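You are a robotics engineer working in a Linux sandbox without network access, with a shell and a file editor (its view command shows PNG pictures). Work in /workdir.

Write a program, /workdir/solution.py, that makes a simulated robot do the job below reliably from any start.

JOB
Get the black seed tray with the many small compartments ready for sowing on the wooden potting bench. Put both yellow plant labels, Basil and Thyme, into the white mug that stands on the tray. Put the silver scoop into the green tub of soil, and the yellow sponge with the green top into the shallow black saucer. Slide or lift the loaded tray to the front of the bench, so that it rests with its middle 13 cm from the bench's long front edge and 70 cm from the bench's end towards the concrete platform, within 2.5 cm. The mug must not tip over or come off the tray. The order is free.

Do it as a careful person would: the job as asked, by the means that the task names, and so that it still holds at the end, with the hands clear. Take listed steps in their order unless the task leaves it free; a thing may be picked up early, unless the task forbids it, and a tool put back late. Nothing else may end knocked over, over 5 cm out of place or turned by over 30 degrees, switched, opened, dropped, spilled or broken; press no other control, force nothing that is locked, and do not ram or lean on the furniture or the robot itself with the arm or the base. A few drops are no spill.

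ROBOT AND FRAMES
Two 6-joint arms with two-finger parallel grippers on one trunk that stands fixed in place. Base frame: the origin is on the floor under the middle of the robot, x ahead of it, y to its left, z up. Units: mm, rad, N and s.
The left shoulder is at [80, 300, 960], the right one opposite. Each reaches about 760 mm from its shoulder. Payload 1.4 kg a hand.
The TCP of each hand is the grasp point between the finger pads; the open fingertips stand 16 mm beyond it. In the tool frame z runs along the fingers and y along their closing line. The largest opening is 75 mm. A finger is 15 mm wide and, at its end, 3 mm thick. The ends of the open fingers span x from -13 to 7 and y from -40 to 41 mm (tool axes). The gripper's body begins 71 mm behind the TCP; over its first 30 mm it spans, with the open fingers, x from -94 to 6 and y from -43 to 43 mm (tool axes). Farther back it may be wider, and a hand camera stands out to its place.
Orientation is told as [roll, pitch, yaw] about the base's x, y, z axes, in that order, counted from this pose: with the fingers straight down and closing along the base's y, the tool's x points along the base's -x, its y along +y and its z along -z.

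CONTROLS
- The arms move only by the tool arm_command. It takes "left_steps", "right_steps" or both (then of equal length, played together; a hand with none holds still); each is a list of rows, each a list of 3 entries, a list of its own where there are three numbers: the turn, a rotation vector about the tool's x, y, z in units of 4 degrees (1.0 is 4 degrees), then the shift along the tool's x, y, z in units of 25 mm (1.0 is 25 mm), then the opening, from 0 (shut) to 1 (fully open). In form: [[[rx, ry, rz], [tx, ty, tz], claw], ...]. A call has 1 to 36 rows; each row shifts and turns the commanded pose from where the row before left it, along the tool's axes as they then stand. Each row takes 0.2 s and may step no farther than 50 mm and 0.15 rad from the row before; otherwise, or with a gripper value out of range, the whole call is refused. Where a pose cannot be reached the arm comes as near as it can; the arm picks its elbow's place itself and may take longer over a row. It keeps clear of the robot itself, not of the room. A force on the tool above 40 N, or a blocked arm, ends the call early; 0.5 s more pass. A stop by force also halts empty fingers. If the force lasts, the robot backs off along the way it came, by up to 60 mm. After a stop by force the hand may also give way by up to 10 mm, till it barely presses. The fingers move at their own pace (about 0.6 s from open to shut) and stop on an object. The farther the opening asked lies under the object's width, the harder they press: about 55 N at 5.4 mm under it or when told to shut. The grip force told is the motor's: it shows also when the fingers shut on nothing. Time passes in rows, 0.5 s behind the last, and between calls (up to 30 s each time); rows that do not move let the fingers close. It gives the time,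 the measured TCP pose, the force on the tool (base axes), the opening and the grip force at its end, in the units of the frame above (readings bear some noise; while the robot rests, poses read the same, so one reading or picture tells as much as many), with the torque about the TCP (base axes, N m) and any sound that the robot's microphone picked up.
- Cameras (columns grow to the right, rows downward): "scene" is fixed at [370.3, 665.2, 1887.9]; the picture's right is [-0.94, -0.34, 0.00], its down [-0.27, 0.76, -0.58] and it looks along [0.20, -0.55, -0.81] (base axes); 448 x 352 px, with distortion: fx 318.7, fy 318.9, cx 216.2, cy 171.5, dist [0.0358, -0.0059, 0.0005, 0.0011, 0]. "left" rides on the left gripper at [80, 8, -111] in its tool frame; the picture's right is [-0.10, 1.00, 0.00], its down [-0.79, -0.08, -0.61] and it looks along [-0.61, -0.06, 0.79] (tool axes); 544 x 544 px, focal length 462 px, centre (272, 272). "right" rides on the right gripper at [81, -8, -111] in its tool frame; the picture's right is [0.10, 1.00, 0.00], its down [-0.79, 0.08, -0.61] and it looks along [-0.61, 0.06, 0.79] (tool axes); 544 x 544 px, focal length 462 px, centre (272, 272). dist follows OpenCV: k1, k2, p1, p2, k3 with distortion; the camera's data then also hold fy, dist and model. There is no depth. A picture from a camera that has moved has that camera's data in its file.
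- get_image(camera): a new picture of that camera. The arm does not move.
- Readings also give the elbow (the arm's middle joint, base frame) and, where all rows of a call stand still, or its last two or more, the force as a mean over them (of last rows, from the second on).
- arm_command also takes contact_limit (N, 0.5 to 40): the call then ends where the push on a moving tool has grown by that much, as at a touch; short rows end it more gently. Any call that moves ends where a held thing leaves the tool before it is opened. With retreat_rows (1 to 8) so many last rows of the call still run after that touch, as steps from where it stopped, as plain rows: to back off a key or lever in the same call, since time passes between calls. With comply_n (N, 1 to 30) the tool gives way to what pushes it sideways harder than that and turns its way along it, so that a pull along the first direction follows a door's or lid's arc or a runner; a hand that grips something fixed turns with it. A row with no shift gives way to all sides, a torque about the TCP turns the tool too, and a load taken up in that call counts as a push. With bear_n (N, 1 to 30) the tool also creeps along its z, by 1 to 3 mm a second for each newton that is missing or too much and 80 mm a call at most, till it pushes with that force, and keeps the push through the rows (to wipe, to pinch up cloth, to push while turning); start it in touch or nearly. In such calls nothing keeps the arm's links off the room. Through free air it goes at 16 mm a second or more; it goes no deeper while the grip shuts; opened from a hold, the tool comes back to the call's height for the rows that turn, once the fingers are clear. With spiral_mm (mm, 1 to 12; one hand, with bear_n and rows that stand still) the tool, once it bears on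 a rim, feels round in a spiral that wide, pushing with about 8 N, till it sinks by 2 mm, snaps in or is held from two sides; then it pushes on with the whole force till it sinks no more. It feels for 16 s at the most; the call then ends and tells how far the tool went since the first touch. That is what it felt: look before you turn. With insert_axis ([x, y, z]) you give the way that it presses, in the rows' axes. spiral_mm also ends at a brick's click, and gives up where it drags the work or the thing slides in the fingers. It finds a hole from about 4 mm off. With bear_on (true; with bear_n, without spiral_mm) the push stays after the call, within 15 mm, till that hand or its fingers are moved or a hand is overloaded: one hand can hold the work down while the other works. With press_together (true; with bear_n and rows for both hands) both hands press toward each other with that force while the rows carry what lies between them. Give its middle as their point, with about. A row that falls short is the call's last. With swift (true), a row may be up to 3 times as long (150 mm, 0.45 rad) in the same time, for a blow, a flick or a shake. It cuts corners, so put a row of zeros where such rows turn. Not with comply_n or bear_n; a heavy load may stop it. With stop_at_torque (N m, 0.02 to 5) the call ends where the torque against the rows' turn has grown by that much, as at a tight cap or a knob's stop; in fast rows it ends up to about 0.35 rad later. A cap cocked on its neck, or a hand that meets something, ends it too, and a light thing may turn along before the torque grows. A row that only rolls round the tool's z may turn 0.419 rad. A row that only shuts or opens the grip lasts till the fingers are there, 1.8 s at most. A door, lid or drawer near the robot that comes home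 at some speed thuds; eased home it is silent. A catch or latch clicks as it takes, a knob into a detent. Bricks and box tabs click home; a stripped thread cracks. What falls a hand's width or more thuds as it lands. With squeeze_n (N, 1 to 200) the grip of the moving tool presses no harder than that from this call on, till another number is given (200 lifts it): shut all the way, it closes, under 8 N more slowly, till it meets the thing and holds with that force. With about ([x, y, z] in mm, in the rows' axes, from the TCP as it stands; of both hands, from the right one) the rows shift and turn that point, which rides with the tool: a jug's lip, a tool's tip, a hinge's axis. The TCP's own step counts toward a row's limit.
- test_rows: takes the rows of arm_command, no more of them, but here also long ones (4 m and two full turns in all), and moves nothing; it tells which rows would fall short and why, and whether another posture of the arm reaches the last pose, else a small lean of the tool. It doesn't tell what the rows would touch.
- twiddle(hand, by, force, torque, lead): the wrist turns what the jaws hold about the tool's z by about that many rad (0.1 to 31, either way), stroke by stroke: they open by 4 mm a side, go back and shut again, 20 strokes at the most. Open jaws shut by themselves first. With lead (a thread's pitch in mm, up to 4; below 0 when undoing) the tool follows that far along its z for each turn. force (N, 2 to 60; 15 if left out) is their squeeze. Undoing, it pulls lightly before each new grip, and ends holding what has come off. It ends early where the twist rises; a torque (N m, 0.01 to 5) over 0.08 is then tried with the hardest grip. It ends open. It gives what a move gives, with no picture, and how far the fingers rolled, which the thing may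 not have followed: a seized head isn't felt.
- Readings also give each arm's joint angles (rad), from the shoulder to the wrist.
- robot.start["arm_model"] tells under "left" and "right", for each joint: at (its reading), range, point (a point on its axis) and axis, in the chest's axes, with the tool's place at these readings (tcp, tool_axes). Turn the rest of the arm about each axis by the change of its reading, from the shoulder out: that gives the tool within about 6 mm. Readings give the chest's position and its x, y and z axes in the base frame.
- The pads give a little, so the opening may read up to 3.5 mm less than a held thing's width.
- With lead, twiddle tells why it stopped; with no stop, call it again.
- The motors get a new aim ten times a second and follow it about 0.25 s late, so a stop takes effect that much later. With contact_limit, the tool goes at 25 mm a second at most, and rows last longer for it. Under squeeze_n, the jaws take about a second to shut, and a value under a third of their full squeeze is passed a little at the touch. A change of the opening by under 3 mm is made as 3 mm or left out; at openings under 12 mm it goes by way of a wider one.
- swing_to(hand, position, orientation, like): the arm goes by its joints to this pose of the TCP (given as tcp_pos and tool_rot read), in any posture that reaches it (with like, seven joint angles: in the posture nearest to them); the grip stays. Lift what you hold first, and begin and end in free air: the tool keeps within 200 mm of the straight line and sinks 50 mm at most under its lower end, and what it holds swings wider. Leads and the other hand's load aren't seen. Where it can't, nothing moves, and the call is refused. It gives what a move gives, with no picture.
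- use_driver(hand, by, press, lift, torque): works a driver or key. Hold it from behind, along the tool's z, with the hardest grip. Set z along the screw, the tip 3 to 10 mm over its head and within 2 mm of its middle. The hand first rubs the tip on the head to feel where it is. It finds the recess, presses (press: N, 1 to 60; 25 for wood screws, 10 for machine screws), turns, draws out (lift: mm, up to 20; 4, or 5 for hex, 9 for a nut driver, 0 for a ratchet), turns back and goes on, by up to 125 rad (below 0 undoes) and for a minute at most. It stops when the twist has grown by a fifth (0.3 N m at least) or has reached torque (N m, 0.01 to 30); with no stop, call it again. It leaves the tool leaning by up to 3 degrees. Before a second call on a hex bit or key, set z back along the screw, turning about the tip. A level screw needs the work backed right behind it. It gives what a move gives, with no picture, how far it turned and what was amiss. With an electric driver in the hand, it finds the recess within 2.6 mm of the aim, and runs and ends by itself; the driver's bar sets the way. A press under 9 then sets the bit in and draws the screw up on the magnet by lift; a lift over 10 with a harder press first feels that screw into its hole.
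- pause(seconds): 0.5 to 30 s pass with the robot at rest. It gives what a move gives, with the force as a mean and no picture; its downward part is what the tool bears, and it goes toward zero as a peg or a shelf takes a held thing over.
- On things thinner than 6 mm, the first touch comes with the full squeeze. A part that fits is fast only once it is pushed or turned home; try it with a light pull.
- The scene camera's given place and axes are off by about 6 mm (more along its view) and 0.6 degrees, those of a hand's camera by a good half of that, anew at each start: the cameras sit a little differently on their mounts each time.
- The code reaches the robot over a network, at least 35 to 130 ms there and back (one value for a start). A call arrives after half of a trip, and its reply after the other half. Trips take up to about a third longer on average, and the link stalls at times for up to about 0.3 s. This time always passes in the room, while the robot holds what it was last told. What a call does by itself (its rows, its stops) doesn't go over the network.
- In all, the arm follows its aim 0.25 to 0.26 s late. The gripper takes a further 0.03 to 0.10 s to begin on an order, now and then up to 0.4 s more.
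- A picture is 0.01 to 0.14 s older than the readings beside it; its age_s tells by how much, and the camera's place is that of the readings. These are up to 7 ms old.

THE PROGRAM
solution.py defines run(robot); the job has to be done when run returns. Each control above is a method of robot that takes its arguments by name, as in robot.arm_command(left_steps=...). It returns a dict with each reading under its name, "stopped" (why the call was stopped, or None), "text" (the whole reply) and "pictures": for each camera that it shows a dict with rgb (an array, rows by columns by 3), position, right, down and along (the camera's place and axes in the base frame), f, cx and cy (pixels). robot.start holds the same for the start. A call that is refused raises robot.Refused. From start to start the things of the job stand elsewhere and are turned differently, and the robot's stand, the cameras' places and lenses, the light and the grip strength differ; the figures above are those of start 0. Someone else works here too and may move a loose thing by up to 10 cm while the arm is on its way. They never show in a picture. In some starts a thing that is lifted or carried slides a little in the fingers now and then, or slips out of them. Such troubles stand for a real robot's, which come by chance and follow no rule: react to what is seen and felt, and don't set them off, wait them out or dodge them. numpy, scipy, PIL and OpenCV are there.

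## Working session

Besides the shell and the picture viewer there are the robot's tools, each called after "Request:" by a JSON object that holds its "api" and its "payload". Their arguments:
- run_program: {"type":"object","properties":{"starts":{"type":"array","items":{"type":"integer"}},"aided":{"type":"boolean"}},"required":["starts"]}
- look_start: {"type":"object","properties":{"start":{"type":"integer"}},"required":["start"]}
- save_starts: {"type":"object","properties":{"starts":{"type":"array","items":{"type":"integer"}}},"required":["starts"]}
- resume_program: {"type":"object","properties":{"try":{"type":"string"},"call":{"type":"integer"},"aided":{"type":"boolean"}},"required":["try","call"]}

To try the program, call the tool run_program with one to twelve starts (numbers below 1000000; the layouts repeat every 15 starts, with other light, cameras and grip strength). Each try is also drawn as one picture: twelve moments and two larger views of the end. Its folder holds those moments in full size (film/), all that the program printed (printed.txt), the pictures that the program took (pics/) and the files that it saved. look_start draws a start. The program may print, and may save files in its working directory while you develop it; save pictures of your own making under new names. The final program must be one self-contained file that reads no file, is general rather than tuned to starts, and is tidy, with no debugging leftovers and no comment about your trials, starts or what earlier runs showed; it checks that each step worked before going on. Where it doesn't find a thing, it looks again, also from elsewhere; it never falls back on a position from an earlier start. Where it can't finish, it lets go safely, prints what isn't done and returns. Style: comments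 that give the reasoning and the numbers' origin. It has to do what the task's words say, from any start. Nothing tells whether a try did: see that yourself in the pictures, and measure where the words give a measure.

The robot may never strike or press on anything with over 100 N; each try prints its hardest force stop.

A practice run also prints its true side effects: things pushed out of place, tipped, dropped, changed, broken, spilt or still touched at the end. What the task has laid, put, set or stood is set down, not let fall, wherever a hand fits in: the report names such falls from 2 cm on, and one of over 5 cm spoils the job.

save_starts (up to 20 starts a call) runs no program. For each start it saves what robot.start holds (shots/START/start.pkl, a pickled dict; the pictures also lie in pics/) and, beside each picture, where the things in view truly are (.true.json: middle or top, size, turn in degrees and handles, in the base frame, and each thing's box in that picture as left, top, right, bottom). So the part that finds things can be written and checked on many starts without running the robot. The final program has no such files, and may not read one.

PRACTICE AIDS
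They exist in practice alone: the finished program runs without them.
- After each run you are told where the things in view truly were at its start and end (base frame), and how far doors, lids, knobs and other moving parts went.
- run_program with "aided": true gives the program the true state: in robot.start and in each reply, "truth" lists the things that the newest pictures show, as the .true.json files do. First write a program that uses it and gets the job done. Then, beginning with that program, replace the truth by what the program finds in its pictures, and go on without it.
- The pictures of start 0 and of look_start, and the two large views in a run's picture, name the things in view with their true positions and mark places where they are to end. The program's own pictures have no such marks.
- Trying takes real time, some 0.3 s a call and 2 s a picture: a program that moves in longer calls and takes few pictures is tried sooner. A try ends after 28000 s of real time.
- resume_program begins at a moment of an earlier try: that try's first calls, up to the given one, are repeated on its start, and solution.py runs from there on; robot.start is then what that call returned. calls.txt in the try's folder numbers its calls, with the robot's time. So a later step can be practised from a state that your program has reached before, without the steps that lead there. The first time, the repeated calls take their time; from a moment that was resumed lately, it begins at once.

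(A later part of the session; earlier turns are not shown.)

```bash
cd /workdir/dev; cat src/a_geometry.py src/b_survey.py
```

```text
"""Get the seed tray ready for sowing.

The arms' readings are off by degrees, so the hand cameras are located on the bench's wood grain
instead (Survey), and everything is found and handled in that frame. Lengths are in mm.
"""
import collections
import copy
import itertools
from typing import NamedTuple

import cv2
import numpy as np
from scipy.spatial.distance import cdist
from scipy.spatial.transform import Rotation

BENCH_Z, BOARD = 880.0, 48.0         # height and thickness of the bench top, as measured
UP = np.array([0.0, 0.0, 1.0])


class Failed(Exception):
    """A step could not be done."""


# ---------------------------------------------------------------- rotations and kinematics

FINGERS_DOWN = np.diag([-1.0, 1.0, -1.0])


def rot(vector):
    return Rotation.from_rotvec(vector).as_matrix()


def rot_vector(matrix):
    return Rotation.from_matrix(matrix).as_rotvec()


def turn(axis, angle):
    """Rotation by an angle (rad) about axis 0, 1 or 2."""
    i, j = (axis + 1) % 3, (axis + 2) % 3
    matrix = np.eye(3)
    matrix[i, i] = matrix[j, j] = np.cos(angle)
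    matrix[j, i] = np.sin(angle)
    matrix[i, j] = -matrix[j, i]
    return matrix


def skew(v):
    """Cross-product matrix of a vector, or of each of several."""
    return np.cross(np.eye(3), np.asarray(v)[..., None, :])


def attitude(yaw, tilt, spin=0.0):
    """Tool axes (degrees): fingers swung by tilt from straight down towards the heading yaw,
    then spun about themselves. Without spin they close level, and the camera trails behind."""
    yaw, tilt, spin = np.radians([yaw, tilt, spin])
    return turn(2, yaw) @ turn(1, -tilt) @ FINGERS_DOWN @ turn(2, spin)


def heading(yaw):
    return np.array([np.cos(np.radians(yaw)), np.sin(np.radians(yaw)), 0.0])


def bearing(vector):
    return float(np.degrees(np.arctan2(vector[1], vector[0])))


def wrap(degrees, period=360.0):
    return (degrees + period / 2) % period - period / 2


def at(xy, z):
    return np.array([xy[0], xy[1], z], float)


# Link lengths and joint ranges, from robot.start["arm_model"]. The joints are: swivel, shoulder,
# elbow, wrist pitch, wrist yaw, roll; the elbow is straight at a reading of ELBOW_BEND.
SWIVEL = {"left": np.array([60.0, 300.0, 960.0]), "right": np.array([60.0, -300.0, 960.0])}
SHOULDER_AHEAD, UPPER_ARM, FOREARM, WRIST_LINK, ELBOW_BEND = 20.0, 264.0, 252.2, 73.8, 0.2403
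WRIST = np.array([-44.1, 0.0, -166.7])       # where the yaw and roll axes meet, tool axes
JOINT_LOW = np.array([-2.5, -1.536, 0.24, -1.536, -1.536, -2.059])
JOINT_HIGH = np.array([2.5, 2.059, 3.054, 1.536, 1.536, 2.059])


def skeleton(side, q):
    """A point on each joint's axis, the axes, and the tool's pose."""
    plane = turn(2, q[0])
    upper, fore, link = q[1], q[1] + q[2] - ELBOW_BEND, q[1] + q[2] + q[3]
    points = [SWIVEL[side]]
    for length, angle in ((SHOULDER_AHEAD, np.pi / 2), (UPPER_ARM, upper), (FOREARM, fore),
                          (WRIST_LINK, link), (0.0, 0.0)):
        points.append(points[-1] + length * plane @ [np.sin(angle), 0.0, np.cos(angle)])
    pitched = plane @ turn(1, link)
    R = pitched @ turn(0, q[4]) @ turn(2, q[5])
    axes = [UP, plane[:, 1], plane[:, 1], plane[:, 1], pitched[:, 0], R[:, 2]]
    return np.array(points), np.array(axes), (points[-1] - R @ WRIST, R)


def joints(side, p, R):
    """Joint angles for a tool pose, and how far (rad) they stay inside their ranges.
    That slack is negative for a pose out of reach."""
    w = p + R @ WRIST - SWIVEL[side]
    swivel = np.arctan2(w[1], w[0])
    M = turn(2, -swivel) @ R
    link = np.arctan2(M[0, 2], M[2, 2]) % (2 * np.pi)
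    ahead = np.hypot(w[0], w[1]) - SHOULDER_AHEAD - WRIST_LINK * np.sin(link)
    above = w[2] - WRIST_LINK * np.cos(link)
    cosine = (ahead ** 2 + above ** 2 - UPPER_ARM ** 2 - FOREARM ** 2) / (2 * UPPER_ARM * FOREARM)
    bend = np.arccos(np.clip(cosine, -1, 0.985))
    upper = np.arctan2(ahead, above) - np.arctan2(FOREARM * np.sin(bend),
                                                  UPPER_ARM + FOREARM * np.cos(bend))
    q = np.array([swivel, upper, bend + ELBOW_BEND, link - upper - bend - ELBOW_BEND,
                  np.arcsin(np.clip(-M[1, 2], -1, 1)), np.arctan2(M[1, 0], M[1, 1])])
    slack = np.minimum(q - JOINT_LOW, JOINT_HIGH - q)
    slack[2] = min(JOINT_HIGH[2] - q[2], 1.5 * (1 - cosine))    # 0.1 is 9 mm short of a straight elbow
    return q, float(slack.min())


def within_reach(side, pose):
    """The pose itself, or the nearest one that the arm can take."""
    q = joints(side, *pose)[0]
    return skeleton(side, np.clip(q, JOINT_LOW + 0.01, JOINT_HIGH - 0.01))[2]


# ---------------------------------------------------------------- pictures

def blur(image, sigma):
    return cv2.GaussianBlur(np.asarray(image, np.float32), (0, 0), sigma)


def ramp(value, low, high):
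    """0 at low, 1 at high, straight between them."""
    return np.clip((value - low) / (high - low), 0, 1).astype(np.float32)


def disc(radius):
    return cv2.getStructuringElement(cv2.MORPH_ELLIPSE, (2 * radius + 1, 2 * radius + 1))


class Grid:
    """A level raster: columns run along x, rows along y."""

    def __init__(self, centre, half, step):
        half = np.broadcast_to(half, 2)
        self.origin, self.step = np.asarray(centre, float)[:2] - half, step
        self.size = tuple(int(n) for n in np.ceil(2 * half / step))

    def points(self, z):
        column, row = np.meshgrid(np.arange(self.size[0]), np.arange(self.size[1]))
        xy = self.to_world(np.stack([column, row], -1))
        return np.dstack([xy, np.full(column.shape, float(z))])

    def to_world(self, cell):
        return self.origin + np.asarray(cell) * self.step

    def to_cell(self, xy):
        return (np.asarray(xy)[..., :2] - self.origin) / self.step


class Camera:
    """A pinhole at c, with axes R (columns: right, down, along)."""

    def __init__(self, c, R, f, centre):
        self.c, self.R, self.f, self.centre = c, R, f, centre

    def project(self, points):
        """Pixels of points; those beside or behind the camera land far outside the picture."""
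        local = (np.asarray(points, float) - self.c) @ self.R
        depth = np.maximum(local[..., 2:], np.abs(local[..., :2]).max(-1, keepdims=True) / 4 + 1e-3)
        return local[..., :2] / depth * self.f + self.centre

    def rays(self, pixels):
        """Directions in the camera's axes."""
        xy = (np.asarray(pixels, float) - self.centre) / self.f
        return np.concatenate([xy, np.ones_like(xy[..., :1])], -1)

    def on_level(self, pixels, z):
        d = self.rays(pixels) @ self.R.T
        return self.c + d * ((z - self.c[2]) / np.minimum(d[..., 2:], -1e-3))

    def sample(self, image, points):
        """An image of this view, read at an array (rows x columns) of points; 0 outside."""
        pixels = self.project(points).astype(np.float32)
        return cv2.remap(image, pixels[..., 0], pixels[..., 1], cv2.INTER_LINEAR)


# ---------------------------------------------------------------- locating the hands on the wood grain

# The hand cameras' axes in the tool frame and the pixels near which the open fingertips show,
# from the robot's description. TIP is the point of a finger that stands highest in the picture.
MOUNT_AXES = {side: Rotation.from_matrix([[0.098 * s, -0.787, -0.610], [0.995, 0.077 * s, 0.060 * s],
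                                          [0.0, -0.612, 0.790]]).as_matrix()
              for side, s in (("left", -1), ("right", 1))}
MOUNT_PLACE = {"left": np.array([80.3, 7.8, -111.1]), "right": np.array([80.3, -7.8, -111.1])}
TIP = np.array([7.0, 38.75, 12.0])
# Outline of what an open gripper hides, as seen by the right camera; the left one's is its mirror.
GRIPPER_OUTLINE = np.array([(0, 320), (95, 250), (132, 178), (166, 178), (168, 270), (150, 412),
                            (280, 420), (282, 475), (372, 482), (370, 250), (384, 198), (418, 198),
                            (460, 268), (544, 335), (544, 544), (0, 544)])


class View(Camera):
    """A hand camera's picture, with the arm's reading and the grain's features."""

    def __init__(self, picture, side, reading, opening):
        axes = np.array([picture["right"], picture["down"], picture["along"]], float).T
        super().__init__(np.array(picture["position"], float), axes, picture["f"],
                         np.array([picture["cx"], picture["cy"]]) - 0.5)      # pixel centres are whole
        self.rgb = np.asarray(picture["rgb"])
        self.side, self.reading, self.opening = side, reading, opening
        self.located = False
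        hidden = np.zeros(self.rgb.shape[:2], np.uint8)
        for closed in (0.0, 0.5, 1.0):       # the fingers move inward by 1.65 px for each mm shut
            outline = GRIPPER_OUTLINE.astype(float)
            inward = np.where(outline[:, 0] < 290, 1, -1) * (outline[:, 0] % 544 > 0)
            outline[:, 0] += inward * closed * (75 - opening) * 1.65
            cv2.fillPoly(hidden, [outline.astype(np.int32)], 1)
        self.free = 1 - (hidden if side == "right" else hidden[:, ::-1])

    def hide(self, balls):
        """Leaves out the pixels behind balls (x, y, z, radius), such as those round the other arm."""
        self.free = self.free.copy()
        depths = (balls[:, :3] - self.c) @ self.R[:, 2]
        for pixel, depth, radius in zip(self.project(balls[:, :3]), depths, balls[:, 3]):
            if depth > radius:
                cv2.circle(self.free, tuple(int(n) for n in pixel), int(self.f * radius / depth), 0, -1)

    def sort_colours(self):
        """How much each pixel (0 to 255) is of each colour. Exposure and tint vary even within
        a picture, so most colours are judged against the wood round about."""
        r, g, b = blur(self.rgb, 0.8).transpose(2, 0, 1)
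        pixels = np.dstack(np.meshgrid(np.arange(544), np.arange(544)))
        seed = (self.free > 0) & (self.on_level(pixels, BENCH_Z)[..., 0] > 430)
        seed &= (r > g - 3) & (g < b + 62) & (g < 1.9 * b) & (r > 0.55 * np.percentile(r, 97))

        def round_about(value, where, usual):
            small = cv2.resize(np.dstack([value * where, where]).astype(np.float32), (68, 68),
                               interpolation=cv2.INTER_AREA)
            usual = small.sum((0, 1)) + np.float32([usual, 1])
            field = cv2.resize(blur(small, 5) + 0.02 * usual / usual[1], (544, 544))
            return field[..., 0] / field[..., 1]

        tinted = seed & (r > b + 18)
        washed_out = seed & (g > 248)        # in the lamp's glare the wood is all but white
        light, chroma = r / round_about(r, tinted, 200), (r - b) / round_about(r - b, tinted, 65)
        green = ramp((g - np.maximum(r, b)) / (g + 15), 0.04, 0.11)
        blue = ramp((b - np.maximum(r, g)) / (b + 15), 0.08, 0.18)
        yellow = ramp(g - b - round_about(g - b, tinted | washed_out, 35), 13, 31) * (1 - green)
        # Yellow in the shade differs from wood only by its depth of colour and its hue.
        depth, hue = (g - b) / (g + 5), (g - b) / np.maximum(r - b, 10)
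        ochre = (ramp(depth - round_about(depth, tinted, 0.25), 0.1, 0.2)
                 * ramp(hue - round_about(hue, tinted, 0.5), 0.02, 0.07))
        sponge = np.maximum(green + yellow, ochre)
        plain = (1 - sponge) * (1 - blue)
        black = plain * ramp(light, 0.85, 0.65) * ramp(chroma, 0.45, 0.28)
        silver = plain * ramp(light, 0.45, 0.6) * ramp(chroma / np.minimum(light, 1), 0.75, 0.5)
        wood = plain * ramp(light, 0.4, 0.5) * ramp(chroma, 0.25, 0.42)
        # The mug's rim is a thin dark line that is bluer than what lies on either side.
        ridge = cv2.morphologyEx(np.log((b + 12) / (np.maximum(r, g) + 12)), cv2.MORPH_TOPHAT, disc(7))
        rim = ramp(ridge, 0.05, 0.3) * ramp(g / (cv2.dilate(g, disc(5)) + 1), 0.95, 0.8)
        # The tray's ribs are lighter than the cells between them.
        ribs = ramp(cv2.morphologyEx(np.log(g + 12), cv2.MORPH_TOPHAT, disc(12)), 0.05, 0.4)
        shares = dict(green=green, blue=blue, yellow=yellow, black=black, silver=silver, wood=wood,
                      sponge=sponge, metal=np.minimum(silver + black, 1), rim=rim,
                      ribs=ribs * ramp(light, 1.0, 0.8))
        self.likeness = {name: (255 * share * self.free).astype(np.uint8) for name, share in shares.items()}

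    def find_grain(self, front):
        """SIFT features of the wood, taken from above so that they match across viewpoints.
        Wood that shows before x = front may be the bench's apron or shelf, and is left out."""
        self.pixels, self.descriptors = np.zeros((0, 2)), None
        wood = (self.likeness["wood"] > 127).astype(np.float32)
        wood = cv2.erode(cv2.morphologyEx(wood, cv2.MORPH_CLOSE, disc(3)) * self.free, disc(4))
        row, column = np.nonzero(wood[::8, ::8])
        ground = self.on_level(np.c_[column, row] * 8, BENCH_Z)
        ground = ground[self.resolves(ground) & (ground[:, 0] > front)]
        if len(ground) < 60:
            return
        low, high = ground.min(0)[:2] - 10, ground.max(0)[:2] + 10
        grid = Grid((low + high) / 2, (high - low) / 2, 0.7)
        points = grid.points(BENCH_Z)
        mask = (self.sample(wood, points) > 0.99) & self.resolves(points) & (points[..., 0] > front)
        mask = mask.astype(np.float32)
        grey = self.sample(np.log(self.rgb[..., 1:].mean(2, dtype=np.float32) + 10), points)

        def smooth(image, sigma):
            return blur(image * mask, sigma) / (blur(mask, sigma) + 1e-6)

        detail = (smooth(grey, 1) - smooth(grey, 8)) * mask
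        detail /= np.sqrt(smooth(detail ** 2, 16) + 1e-5)
        image = np.clip(128 + 40 * detail, 0, 255).astype(np.uint8)
        sift = cv2.SIFT_create(3000, contrastThreshold=0.02)
        found = sift.detect(image, cv2.erode(mask, disc(3)).astype(np.uint8))
        keys = list({key.pt: key for key in found}.values())
        for key in keys:
            key.angle = 0.0          # all pictures are turned alike, so the features need not be
        if keys:
            keys, self.descriptors = sift.compute(image, keys)
            xy = grid.to_world([key.pt for key in keys])
            self.pixels = self.project(np.c_[xy, np.full(len(xy), BENCH_Z)])

    def resolves(self, points):
        """Whether the grain shows there: a pixel is at most 2.2 mm long on the bench."""
        squared = ((points - self.c) ** 2).sum(-1)
        return squared < 2.2 * self.f * max(self.c[2] - BENCH_Z, 1)


class Survey:
    """Finds the true poses of all hand pictures together, and with them each arm's errors.

    Two pictures of the same grain must agree on the bench's plane, and each pose must agree with
    its reading plus a smooth error, which is linear in the terms of error_terms()."""

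    # Expected sizes: joint offsets, turns of the hand alone (rad), shifts (mm), sag with reach.
    TERM_SIZE = np.r_[[0.012] * 6, [0.02, 0.06, 0.06, 0.06], [0.01] * 3, [5.0] * 9, [0.01] * 3]
    POSE_NOISE = np.r_[[1.2] * 3, [0.004] * 3]       # play in the joints, mm and rad
    PIXEL_NOISE = 1.0

    def __init__(self):
        self.views, self.pairs = [], []
        self.mount = dict(MOUNT_PLACE)
        self.front = 500.0               # till the bench's front edge is known
        self.anchors = []
        self.error = {side: np.zeros(len(self.TERM_SIZE)) for side in SWIVEL}

    @staticmethod
    def error_terms(side, p, R):
        """Columns: shift and turn of the tool for a unit of each source of error."""
        points, axes, _ = skeleton(side, joints(side, p, R)[0])
        twist = np.hstack([np.cross(axes, p - points), axes]).T
        link = np.array([axes[4], axes[3], np.cross(axes[4], axes[3])]).T
        turns = np.hstack([axes[[0, 3, 4, 5]].T, R])
        shifts = np.hstack([np.eye(3), link, R])
        load = np.linalg.norm((points[-1] + p)[:2] / 2 - points[1:4, :2], axis=1) / 400
        return np.hstack([twist, np.vstack([0 * turns, turns]), np.vstack([shifts, 0 * shifts]),
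                          twist[:, 1:4] * load])

    def to_true(self, side, p, R):
        e = self.error_terms(side, p, R) @ self.error[side]
        return p + e[:3], rot(e[3:]) @ R

    def to_reading(self, side, p, R):
        guess = p, R
        for _ in range(3):
            e = self.error_terms(side, *guess) @ self.error[side]
            guess = p - e[:3], rot(-e[3:]) @ R
        return guess

    def tool_of(self, view):
        R = view.R @ MOUNT_AXES[view.side].T
        return view.c - R @ self.mount[view.side], R

    def add(self, view, hidden):
        p, R = self.to_true(view.side, *view.reading)
        view.c, view.R = p + R @ self.mount[view.side], R @ MOUNT_AXES[view.side]
        view.hide(hidden)
        view.terms = self.error_terms(view.side, *view.reading)
        view.sort_colours()
        view.find_grain(self.front)
        if len(view.pixels) >= 30:
            ground = view.on_level(view.pixels, BENCH_Z)
            shared = [(other.sample(other.free, ground[None])[0] * other.resolves(ground)).sum()
                      if len(other.pixels) >= 30 else 0 for other in self.views]
            for index in np.argsort(shared)[::-1][:5]:
                if shared[index] > 30:
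                    self.match(view, ground, index)
        self.views.append(view)
        self.solve()
        while self.pairs:            # a pair that no poses can reconcile was matched wrongly
            misfit = [np.median(np.abs(self.transfer(self.views[i], self.views[j], *points)[1]))
                      for i, j, *points in self.pairs]
            if max(misfit) < 0.55:
                break
            del self.pairs[int(np.argmax(misfit))]
            self.solve()

    def match(self, view, ground, index):
        other = self.views[index]
        theirs = other.on_level(other.pixels, BENCH_Z)
        near = cdist(ground, theirs) < 70                       # 6 degrees twice over, at 300 mm
        found = cv2.BFMatcher().knnMatch(view.descriptors, other.descriptors, 2, near.astype(np.uint8))
        pairs = np.array([(best[0].queryIdx, best[0].trainIdx) for best in found
                          if len(best) == 2 and best[0].distance < 0.8 * best[1].distance], int)
        if len(pairs) < 18:
            return
        inliers = cv2.findHomography(ground[pairs[:, 0], :2], theirs[pairs[:, 1], :2], cv2.RANSAC, 1.2)[1]
        pairs = pairs[inliers[:, 0] > 0]
        if len(pairs) >= 18:
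            pairs = pairs[np.linspace(0, len(pairs) - 1, min(len(pairs), 80)).astype(int)]
            self.pairs.append((len(self.views), index, view.rays(view.pixels[pairs[:, 0]]),
                               other.pixels[pairs[:, 1]]))
            view.located = other.located = True

    def solve(self):
        """Gauss-Newton over six numbers for each picture and the errors of both arms."""
        count, terms = 6 * len(self.views), len(self.TERM_SIZE)
        slots = {side: count + terms * k + np.arange(terms) for k, side in enumerate(SWIVEL)}
        for _ in range(12):
            H, g = np.zeros((count + 2 * terms,) * 2), np.zeros(count + 2 * terms)

            def fold_in(columns, J, residual):
                H[np.ix_(columns, columns)] += J.T @ J
                g[columns] += J.T @ residual

            for side in SWIVEL:
                fold_in(slots[side], np.diag(1 / self.TERM_SIZE), self.error[side] / self.TERM_SIZE)
            for k, view in enumerate(self.views):
                p, R = self.tool_of(view)
                residual = np.r_[p - view.reading[0], rot_vector(R @ view.reading[1].T)]
                residual = (residual - view.terms @ self.error[view.side]) / self.POSE_NOISE
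                J = np.hstack([np.eye(6), -view.terms])
                J[:3, 3:6] = -skew(p - view.c)
                trust = (1 + (residual ** 2).mean() / 4) ** -0.5
                fold_in(np.r_[6 * k:6 * k + 6, slots[view.side]],
                        trust * J / self.POSE_NOISE[:, None], trust * residual)
            for k, place in enumerate(self.anchors):
                fold_in(np.r_[6 * k:6 * k + 2], np.eye(2), self.views[k].c[:2] - place)
            for i, j, rays, pixels in self.pairs:
                fold_in(np.r_[6 * i:6 * i + 6, 6 * j:6 * j + 6],
                        *self.transfer(self.views[i], self.views[j], rays, pixels))
            step = -np.linalg.solve(H, g)
            for view, change in zip(self.views, step[:count].reshape(-1, 6)):
                view.c, view.R = view.c + change[:3], rot(change[3:]) @ view.R
            for side in SWIVEL:
                self.error[side] = self.error[side] + step[slots[side]]
            if np.abs(step[:count]).max() < 0.05:
                break

    def transfer(self, a, b, rays, pixels):
        """Jacobian and residual of grain points carried from picture a over the bench into b."""
        d = rays @ a.R.T
        lever = d * ((BENCH_Z - a.c[2]) / d[:, 2:])
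        seen = a.c + lever - b.c
        local = seen @ b.R
        xy = local[:, :2] / local[:, 2:]
        residual = xy * b.f + b.centre - pixels
        to_pixel = np.concatenate([np.broadcast_to(np.eye(2), (len(d), 2, 2)), -xy[:, :, None]], 2)
        to_pixel = to_pixel @ b.R.T * (b.f / local[:, 2])[:, None, None]
        on_plane = to_pixel @ (np.eye(3) - (d / d[:, 2:])[:, :, None] * UP)
        J = np.concatenate([on_plane, -on_plane @ skew(lever), -to_pixel, to_pixel @ skew(seen)], 2)
        # A far pixel of a spreads over several near ones of b; stray matches are weighed down.
        noise = self.PIXEL_NOISE * np.maximum(1, np.linalg.norm(lever, axis=1) / local[:, 2])
        weight = 1 / np.sqrt(noise ** 2 + (residual ** 2).sum(1))
        return (J * weight[:, None, None]).reshape(-1, 12), (residual * weight[:, None]).ravel()

    def anchor(self):
        """Keeps the frame from drifting along the bench as more pictures come in."""
        self.anchors = [view.c[:2].copy() for view in self.views]

    def calibrate_mount(self, side):
        """The camera sits some mm off its given place; the open fingertips show by how much."""
        views = [view for view in self.views if view.side == side and view.opening > 74]
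        brightest = np.max([view.rgb[..., 0] for view in views], 0).astype(np.float32)
        rays = []
        for sign in (-1, 1):
            local = (TIP * [1, sign, 1] - MOUNT_PLACE[side]) @ MOUNT_AXES[side]
            u, v = (local[:2] / local[2] * views[0].f + views[0].centre).astype(int)
            window = brightest[v - 35:v + 45, u - 35:u + 35]
            finger = window < (np.median(window[:10]) + np.percentile(window[-15:], 15)) / 2
            _, labels, stats, _ = cv2.connectedComponentsWithStats(finger.astype(np.uint8))
            row, column = np.nonzero(labels == 1 + np.argmax(stats[1:, cv2.CC_STAT_AREA]))
            pixel = [u - 35 + column[row < row.min() + 6].mean(), v - 35 + row.min()]
            rays.append(MOUNT_AXES[side] @ views[0].rays(pixel))
        depths = np.linalg.lstsq(np.c_[-rays[0], rays[1]], [0, 2 * TIP[1], 0], rcond=None)[0]
        place = TIP * [1, 0, 1] - (depths[0] * rays[0] + depths[1] * rays[1]) / 2
        if np.linalg.norm(place - MOUNT_PLACE[side]) < 14:      # four times the usual error
            self.mount[side] = place
            self.solve()
```

```bash
cd /workdir/dev; cat src/c_things.py src/d_hand.py
```

```text
# ---------------------------------------------------------------- the things and their shapes

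def outline(half_u, half_v, corner, z, middle=0.0):
    """Points round a level rounded rectangle."""
    angle = np.radians(np.add.outer([0, 90, 180, 270], np.linspace(0, 90, 7)).ravel())
    u = middle + np.repeat([1, -1, -1, 1], 7) * (half_u - corner) + corner * np.cos(angle)
    v = np.repeat([1, 1, -1, -1], 7) * (half_v - corner) + corner * np.sin(angle)
    return np.c_[u, v, np.full(len(u), float(z))]


def slab(half_u, half_v, corner, low, high, middle=0.0, taper=0.0):
    foot = outline(half_u - taper, half_v - taper, max(corner - taper, 1), low, middle)
    return np.vstack([foot, outline(half_u, half_v, corner, high, middle)])


def sections(*rows):
    """A body given by half-round or round cross-sections: place along it, radius, axis height, top."""
    angle = np.radians(np.arange(0, 360, 22.5))
    return np.vstack([np.c_[np.full(len(angle), u), radius * np.cos(angle),
                            np.minimum(axis + radius * np.sin(angle), top)]
                      for u, radius, axis, top in rows])


def outside_box(u, v, half_u, half_v, corner):
    """Signed distance from a rounded rectangle."""
    a, b = np.abs(u) - half_u + corner, np.abs(v) - half_v + corner
    return np.hypot(np.maximum(a, 0), np.maximum(b, 0)) + np.minimum(np.maximum(a, b), 0) - corner


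class Thing:
    """Something that stands at a flat pose (x, y, yaw in degrees) on the level z.

    colour: what it shows as; parts: the convex bodies of that colour, in its own axes u, v, up;
    blocks: the room it takes, as (middle along u, half u, half v, corner radius, height);
    lines: a kind of line on it, and points along such lines, where these place it more finely;
    enough: the agreement() with the pictures from which it counts as seen;
    balls: (u, v, up, radius) round it, for when it is carried;
    period: the turn after which it looks the same (0 if it is round). Sizes are as measured."""
    period, level, lines = 360, BENCH_Z, None

    def __init__(self, pose, z=None, axes=None):
        self.pose = np.array(pose, float)
        self.z = self.level if z is None else z
        self.axes = turn(2, np.radians(self.yaw)) if axes is None else axes

    @classmethod
    def in_space(cls, frame):
        """One that need not stand level."""
        return cls(at(frame[0], bearing(frame[1][:, 0])), frame[0][2], frame[1])

    @property
    def xy(self):
        return self.pose[:2]

    @property
    def yaw(self):
        return self.pose[2]

    def frame(self):
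        return at(self.xy, self.z), self.axes

    def to_world(self, points):
        p, R = self.frame()
        return p + np.asarray(points, float) @ R.T

    def bodies(self):
        return [self.to_world(part) for part in self.parts]

    def outside(self, points, flat=False):
        """Distance of points from the thing (flat: from its ground plan); negative within."""
        p, R = self.frame()
        u, v, height = np.moveaxis((points - p) @ R, -1, 0)
        gaps = []
        for middle, half_u, half_v, corner, top in self.blocks:
            side, above = outside_box(u - middle, v, half_u, half_v, corner), height - top
            gaps.append(side if flat else np.where((side > 0) & (above > 0), np.hypot(side, above),
                                                   np.maximum(side, above)))
        return np.min(gaps, 0)


class Vessel(Thing):
    """Round and open at the top. hollow: the wall's radius at its floor and at its rim, and the
    heights of both."""
    period = 0

    def outside(self, points, flat=False):
        if flat:
            return super().outside(points, flat)
        foot, mouth, floor, rim = self.hollow
        radius, height = np.linalg.norm(points[..., :2] - self.xy, axis=-1), points[..., 2] - self.z
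        wall = np.array([mouth - foot, rim - floor])
        share = np.clip(((radius - foot) * wall[0] + (height - floor) * wall[1]) / (wall @ wall), 0, 1)
        from_wall = np.hypot(radius - foot - share * wall[0], height - floor - share * wall[1]) - 2
        return np.where(radius < foot, np.minimum(from_wall, height - floor), from_wall)


class Label(Thing):
    """It points from the stem's tip to the head."""
    name, colour, enough, still = "label", "yellow", 0.6, 0.6
    clear, press, squeeze, give, seat = 12, 10, 15, 4, 0
    tops = [(28, 0, 2), (35, 20, 2), (35, -20, 2), (-5, 0, 2), (-38, 0, 2)]
    blocks = [(34.75, 17.75, 31, 5, 2), (-12.5, 40, 5.5, 4, 2)]
    parts = [slab(half_u, half_v, corner, 0, top, middle) for middle, half_u, half_v, corner, top in blocks]
    balls = np.array([(u, v, 1, 2) for u in (19, 35, 51) for v in (-29, 0, 29)]
                     + [(u, 0, 1, 2) for u in (-51, -30, -5)])


class Sponge(Thing):
    name, colour, enough, still, period = "sponge", "sponge", 0.4, 0.55, 180
    clear, press, squeeze, give, seat, tops = 35, 0, 8, 35, 5, [(0, 0, 32)]
    blocks = [(0, 45, 30, 3, 32)]
    parts = [slab(45, 30, 3, 0, 32)]
    balls = np.array([(u, v, z, 8) for u in (-39, -13, 13, 39) for v in (-24, -12, 0, 12, 24) for z in (8, 16, 25)])


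class Saucer(Vessel):
    name, colour, enough, still, hollow = "saucer", "black", 0.45, 0.5, (64, 75, 4, 23)
    blocks = [(0, 78, 78, 78, 25)]
    parts = [slab(77, 77, 77, 0, 25, taper=13)]


class Tub(Vessel):
    name, colour, enough, still, hollow = "tub", "green", 0.4, 0.4, (75, 94, 14, 90)
    blocks = [(0, 98, 98, 98, 92)]
    parts = [slab(97, 97, 97, 0, 91, taper=25)]


SCOOP_RISE = 0.147       # slope of the scoop's handle when it lies on the bench


class Scoop(Thing):
    """It points from the blade's tip to the handle."""
    name, colour, enough = "scoop", "silver", 0.15
    clear, press, squeeze, give, seat = 32, 0, 55, 8, 10
    blocks = [(-46, 63, 37, 15, 41), (60, 50, 14, 10, 39)]
    parts = [sections((-109, 10, 10, 6), (-95, 26, 26, 16), (-65, 35, 35, 32), (17, 37, 37, 41)),
             sections((17, 7, 19, 99), (85, 11, 28, 99), (103, 9, 30, 99), (109, 4, 30, 99))]
    balls = np.array([(-105, 0, 5, 5), (-92, 22, 13, 5), (-92, -22, 13, 5), (-60, 0, 20, 20), (0, 0, 20, 20)]
                     + [(u, v, 32, 8) for u in (-60, 10) for v in (-30, 30)]
                     + [(u, 0, 15.5 + SCOOP_RISE * u, 10) for u in range(30, 106, 10)])


class Handle(Thing):
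    """From close by, the scoop's blade mirrors the wood, and only its handle can be made out."""
    colour, still, parts = "metal", 0.2, Scoop.parts[1:]
    blade = np.array([(u, v, 22, 22) for u in (-100, -70, -40, -20, 0) for v in (-25, 0, 25)])


class Tray(Thing):
    name, colour, enough, still, period = "tray", "black", 0.35, 0.12, 180
    clear, press, squeeze, give = 24, 0, 12, 9
    blocks = [(0, 165, 110, 4, 50)]
    parts = [slab(164, 109, 4, 0, 49, taper=18)]
    ribs_u, ribs_v = np.arange(-3, 4) * 53.2, np.arange(-2, 3) * 52.5
    lines = "ribs", np.array([(u, v, 49.5) for u in ribs_u[1:-1] for v in np.arange(-105, 106, 3)]
                             + [(u, v, 49.5) for v in ribs_v[1:-1] for u in np.arange(-160, 161, 3)])


class Mug(Vessel):
    """It is found by its blue rim."""
    name, colour, enough, still, hollow, level = "mug", "rim", 0.15, 0.1, (41, 42, 3, 78), BENCH_Z + 50
    blocks = [(0, 45, 45, 45, 80)]
    parts = [np.array([at(43.2 * heading(angle), 78.5) for angle in range(0, 360, 4)])]
    lines = "rim", parts[0]


class Brush(Thing):
    """Not part of the job, but tall, and it lies next to the saucer."""
    name, colour, enough, period = "brush", "blue", 0.4, 180
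    blocks = [(0, 145, 22, 10, 78)]
    parts = [slab(142, 11, 10, 50, 76)]


class FullMug(Thing):
    """The room to leave round the mug for its handle and the labels in it."""
    level, colour = Mug.level, None
    blocks = [(0, 60, 60, 60, 112), (0, 76, 76, 76, 75)]
    parts = [slab(52, 52, 52, 0, 104, taper=10)]


class FullTub(Thing):
    """The room to leave round the tub for the scoop's handle."""
    blocks = [(0, 135, 135, 135, 145)]


class Backdrop(Thing):
    """The pots, bottle, jug and fan along the back of the bench, seen from the bench's corner."""
    blocks = [(480, 150, 1500, 1, 300)]


# ---------------------------------------------------------------- moving an arm
# A pose is a pair (place, axes).

def compose(a, b):
    return a[0] + a[1] @ b[0], a[1] @ b[1]


def inverse(a):
    return -a[1].T @ a[0], a[1].T


def shifted(pose, shift):
    return pose[0] + shift, pose[1]


def backed_off(pose, length):
    return shifted(pose, -length * pose[1][:, 2])


def between(a, b, share):
    return a[0] + (b[0] - a[0]) * share, a[1] @ rot(rot_vector(a[1].T @ b[1]) * share)


def distance(a, b):
    """Shift (mm) and turn (rad) between two poses."""
    return np.linalg.norm(a[0] - b[0]), np.linalg.norm(rot_vector(a[1].T @ b[1]))


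def straight(a, b, step):
    shift, angle = distance(a, b)
    count = int(max(1, np.ceil(shift / step), np.ceil(angle * 280 / step)))
    return [between(a, b, k / count) for k in range(1, count + 1)]


# Balls (x, y, z, radius; tool axes) that enclose the hand, measured from pictures of it.
# A finger's y counts from its pad.
FINGERTIP = np.array([(-6, 2, 13, 2.5), (4, 2, 13, 2.5)])
FINGER = np.array([(2, 4, -5, 5), (0, 8, -25, 7), (-3, 16, -50, 10), (-21, 4, -3, 4), (-37, 5, -20, 5),
                   (-52, 6, -37, 6), (-15, 14, -22, 6), (-25, 28, -50, 8)])
BODY = np.array([(x, y, -70, 17) for x in (-86, -48, -8) for y in (-35, 0, 35)]
                + [(-42, 0, z, 32) for z in (-110, -140, -170)] + [(-112, 0, -170, 42)]
                + [(85, 0, -117, 17), (50, 0, -120, 12), (15, 0, -120, 12)])


def hand_balls(opening, tips=True):
    finger = (np.vstack([FINGER, FINGERTIP]) if tips else FINGER) + [0, opening / 2, 0, 0]
    return np.vstack([BODY, finger, finger * [1, -1, 1, 1]])


def placed(balls, pose):
    return np.c_[pose[0] + balls[:, :3] @ pose[1].T, balls[:, 3]]


def room(pose, balls, obstacles, bench=True):
    """The narrowest gap between balls that ride on a pose and the bench or the obstacles."""
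    points = placed(balls, pose)[:, :3]
    gaps = [thing.outside(points) for thing in obstacles] + [points[:, 2] - BENCH_Z] * bench
    return float((np.array(gaps) - balls[:, 3]).min()) if gaps else np.inf


def tight(margin, least, ample):
    """A surcharge of up to 20 on a plan whose margin is not ample; infinite under the least."""
    return np.inf if margin < least else 20 * max(0.0, (ample - margin) / (ample - least))


def cheapest(options, *surcharges):
    """Of (cost, option) pairs, the lowest cost with surcharges, and its option (None if there is none)."""
    best = np.inf, None
    for cost, option in sorted(options, key=lambda item: item[0]):
        for surcharge in surcharges:
            if cost < best[0]:
                cost += surcharge(option)
        if cost < best[0]:
            best = cost, option
    return best


class Arm:
    """The balls round an arm and what it holds, with the tool at a pose."""

    def __init__(self, hand, pose):
        points = skeleton(hand.side, joints(hand.side, *pose)[0])[0]
        links = np.vstack([np.linspace(a, b, 7) for a, b in zip(points[1:4], points[2:5])])
        self.balls = np.vstack([np.c_[links, np.full(len(links), 42)], placed(hand.balls(), pose)])

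    def outside(self, points):
        return (cdist(points, self.balls[:, :3]) - self.balls[:, 3]).min(1)

    def gap(self, other):
        return (self.outside(other.balls[:, :3]) - other.balls[:, 3]).min()


class Grip(NamedTuple):
    """A way to hold a kind of thing."""
    kind: type
    pose: tuple          # of the tool, in the thing's axes
    opening: float       # to come with
    width: float         # that the fingers should then find

    def tool(self, frame):
        return compose(frame, self.pose)

    def frame(self, tool):
        return compose(tool, inverse(self.pose))

    def load(self):
        """The thing's balls in the tool's axes."""
        return placed(self.kind.balls, inverse(self.pose))


class Hand:
    """One arm. It takes true poses; aim is the pose commanded, in the terms of the arm's readings."""

    def __init__(self, robot, side):
        self.robot, self.side, self.survey = robot, side, Survey()
        self.reply = robot.start
        self.aim = self.reading()
        self.claw = 1.0
        self.bias = np.zeros(3)          # what the last picture showed beyond the survey's model
        self.held = None                 # the Grip on what it holds
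        self.taken_at = None             # its pose when it took that

    def reading(self):
        R = Rotation.from_euler("xyz", self.reply[f"{self.side}_tool_rot"]).as_matrix()
        return np.array(self.reply[f"{self.side}_tcp_pos"], float), R @ FINGERS_DOWN

    def to_true(self, pose):
        return shifted(self.survey.to_true(self.side, *pose), self.bias)

    def to_reading(self, pose):
        return self.survey.to_reading(self.side, *shifted(pose, -self.bias))

    def pose(self):
        return self.to_true(self.reading())

    @property
    def opening(self):
        return self.reply[f"{self.side}_opening"]

    def balls(self):
        own = hand_balls(self.opening)
        return own if self.held is None else np.vstack([own, self.held.load()])

    def strain(self, *poses):
        """The surcharge for poses that leave the joints little play for corrections."""
        if any(joints(self.side, *pose)[1] < -0.2 for pose in poses):     # a quick test for most
            return np.inf
        return tight(min(joints(self.side, *self.to_reading(pose))[1] for pose in poses), 0.05, 0.18)

    def follow(self, path, rest=0, **options):
        """Runs through poses as the arm reads them."""
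        rows, (p, R) = [], self.aim
        for pose in path:
            next_p, next_R = within_reach(self.side, pose)
            rows.append([(np.degrees(rot_vector(R.T @ next_R)) / 4).tolist(),
                         (R.T @ (next_p - p) / 25).tolist(), self.claw])
            p, R = next_p, next_R
        rows += [[[0, 0, 0], [0, 0, 0], self.claw]] * rest
        for first in range(0, len(rows), 36):
            try:
                self.reply = self.robot.arm_command(**{f"{self.side}_steps": rows[first:first + 36]}, **options)
            except self.robot.Refused as refusal:
                self.aim = self.reading()
                raise Failed(f"a move of the {self.side} arm was refused: {refusal}") from refusal
            if self.reply["stopped"] or any("out of reach" in key for key in self.reply):
                self.aim = self.reading()
                raise Failed(f"the {self.side} arm was stopped: {self.reply['stopped'] or 'out of reach'}")
        self.aim = p, R

    def move(self, pose, step=15, rest=1, **options):
        self.follow(straight(self.aim, self.to_reading(pose), step), rest, **options)

    def advance(self, pose, step=6, **options):
        """Moves on from where the tool is, keeping the lead that its aim has over it."""
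        want, have = self.to_reading(pose), self.reading()
        aim = self.aim[0] + want[0] - have[0], want[1] @ have[1].T @ self.aim[1]
        self.follow(straight(self.aim, aim, step), rest=2, **options)

    def settle(self, pose, within=2.0, tries=3):
        """Friction leaves the tool some mm off its aim: aim past the target by what is missing."""
        for _ in range(tries):
            shift, angle = distance(pose, self.pose())
            if shift < within and angle < within / 100:
                break
            self.advance(between(self.pose(), pose, 0.85))

    def relax(self):
        """Takes the lead out of the aim, so that the arm does not spring when it lets go."""
        self.follow(straight(self.aim, self.reading(), 8), rest=1)

    def astray(self):
        """After a stop, what the arm was last told is only guessed. An empty hand near the
        shoulder rests within 10 mm and a degree of its aim, unless that guess was wrong."""
        shift, angle = distance(self.aim, self.reading())
        return shift > 13 or angle > 0.03

    def level(self):
        """Pressing on the bench tips the wrist; this brings both fingertips back to one height."""
        for _ in range(3):
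            p, R = self.pose()
            if abs(R[2, 1]) < 0.005:
                break
            axis = np.cross(UP, R[:, 1])
            self.advance((p, rot(R[2, 1] * axis) @ R))

    def joint_path(self, stations, step):
        path, last = [], self.aim
        for a, b in zip(stations, stations[1:]):
            count = int(np.abs((b - a) * [1, 1, 1, 0.7, 0.7, 0.6]).max() * 600 / step) + 1
            for k in range(1, count + 1):
                pose = skeleton(self.side, a + (b - a) * k / count)[2]
                path += straight(last, pose, step)
                last = pose
        return path

    def travel(self, goal, obstacles, step=32):
        """Goes by the joints, over high poses if the direct way comes too close to something."""
        start, (end, slack) = joints(self.side, *self.aim)[0], joints(self.side, *self.to_reading(goal))
        if slack < 0:
            raise Failed("a pose is out of reach")
        start, balls = np.clip(start, JOINT_LOW + 0.01, JOINT_HIGH - 0.01), self.balls()
        enough = min(23, room(self.to_true(self.aim), balls, obstacles), room(goal, balls, obstacles)) - 3

        def inside(q):
            return np.clip(q, JOINT_LOW + 0.1, JOINT_HIGH - 0.1)

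        def raised(q, pitch):    # the shoulder drawn back lifts the hand and brings it nearer
            return inside(q + [0, -pitch, 0, 0.4 * pitch, 0, 0])

        def moved(q, up, back):
            way = up * UP - back * heading(np.degrees(q[0]))
            return inside(joints(self.side, *shifted(skeleton(self.side, q)[2], way))[0])

        routes = [[]]
        for pitch in (0.1, 0.2, 0.35, 0.5):
            routes += [[raised((start + end) / 2, pitch)], [raised(start, pitch), raised(end, pitch)]]
        ways = [(0, 0), (60, 0), (130, 0), (40, 70), (110, 110)]
        routes += [[moved(start, *out), moved(end, *back)] for out, back in itertools.product(ways, ways)]
        best = -np.inf, None
        for route in routes:
            path = self.joint_path([start, *route, end], step)
            gap = min(room(self.to_true(pose), balls, obstacles) for pose in path)
            best = max(best, (gap, path), key=lambda item: item[0])
            if gap >= enough:
                break
        if best[0] < min(enough, 6):
            raise Failed(f"the {self.side} arm has no free way")
        self.follow(best[1], rest=2)

    def grip(self, opening, rest=5, **options):
        self.claw = float(np.clip(opening / 75, 0, 1))
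        self.follow([], rest, **options)

    def still_holds(self):
        """Whether the fingers, given time to shut on nothing, stay as wide as what they took."""
        self.follow([], rest=2)
        if abs(self.opening - self.held.width) > self.held.kind.give:
            self.held = None
        return self.held is not None

    def look(self, hidden=np.zeros((0, 4))):
        picture = self.robot.get_image(camera=self.side)["pictures"][self.side]
        view = View(picture, self.side, self.reading(), self.opening)
        self.survey.add(view, hidden)
        self.bias = self.survey.tool_of(view)[0] - self.survey.to_true(self.side, *view.reading)[0]
        return view
```

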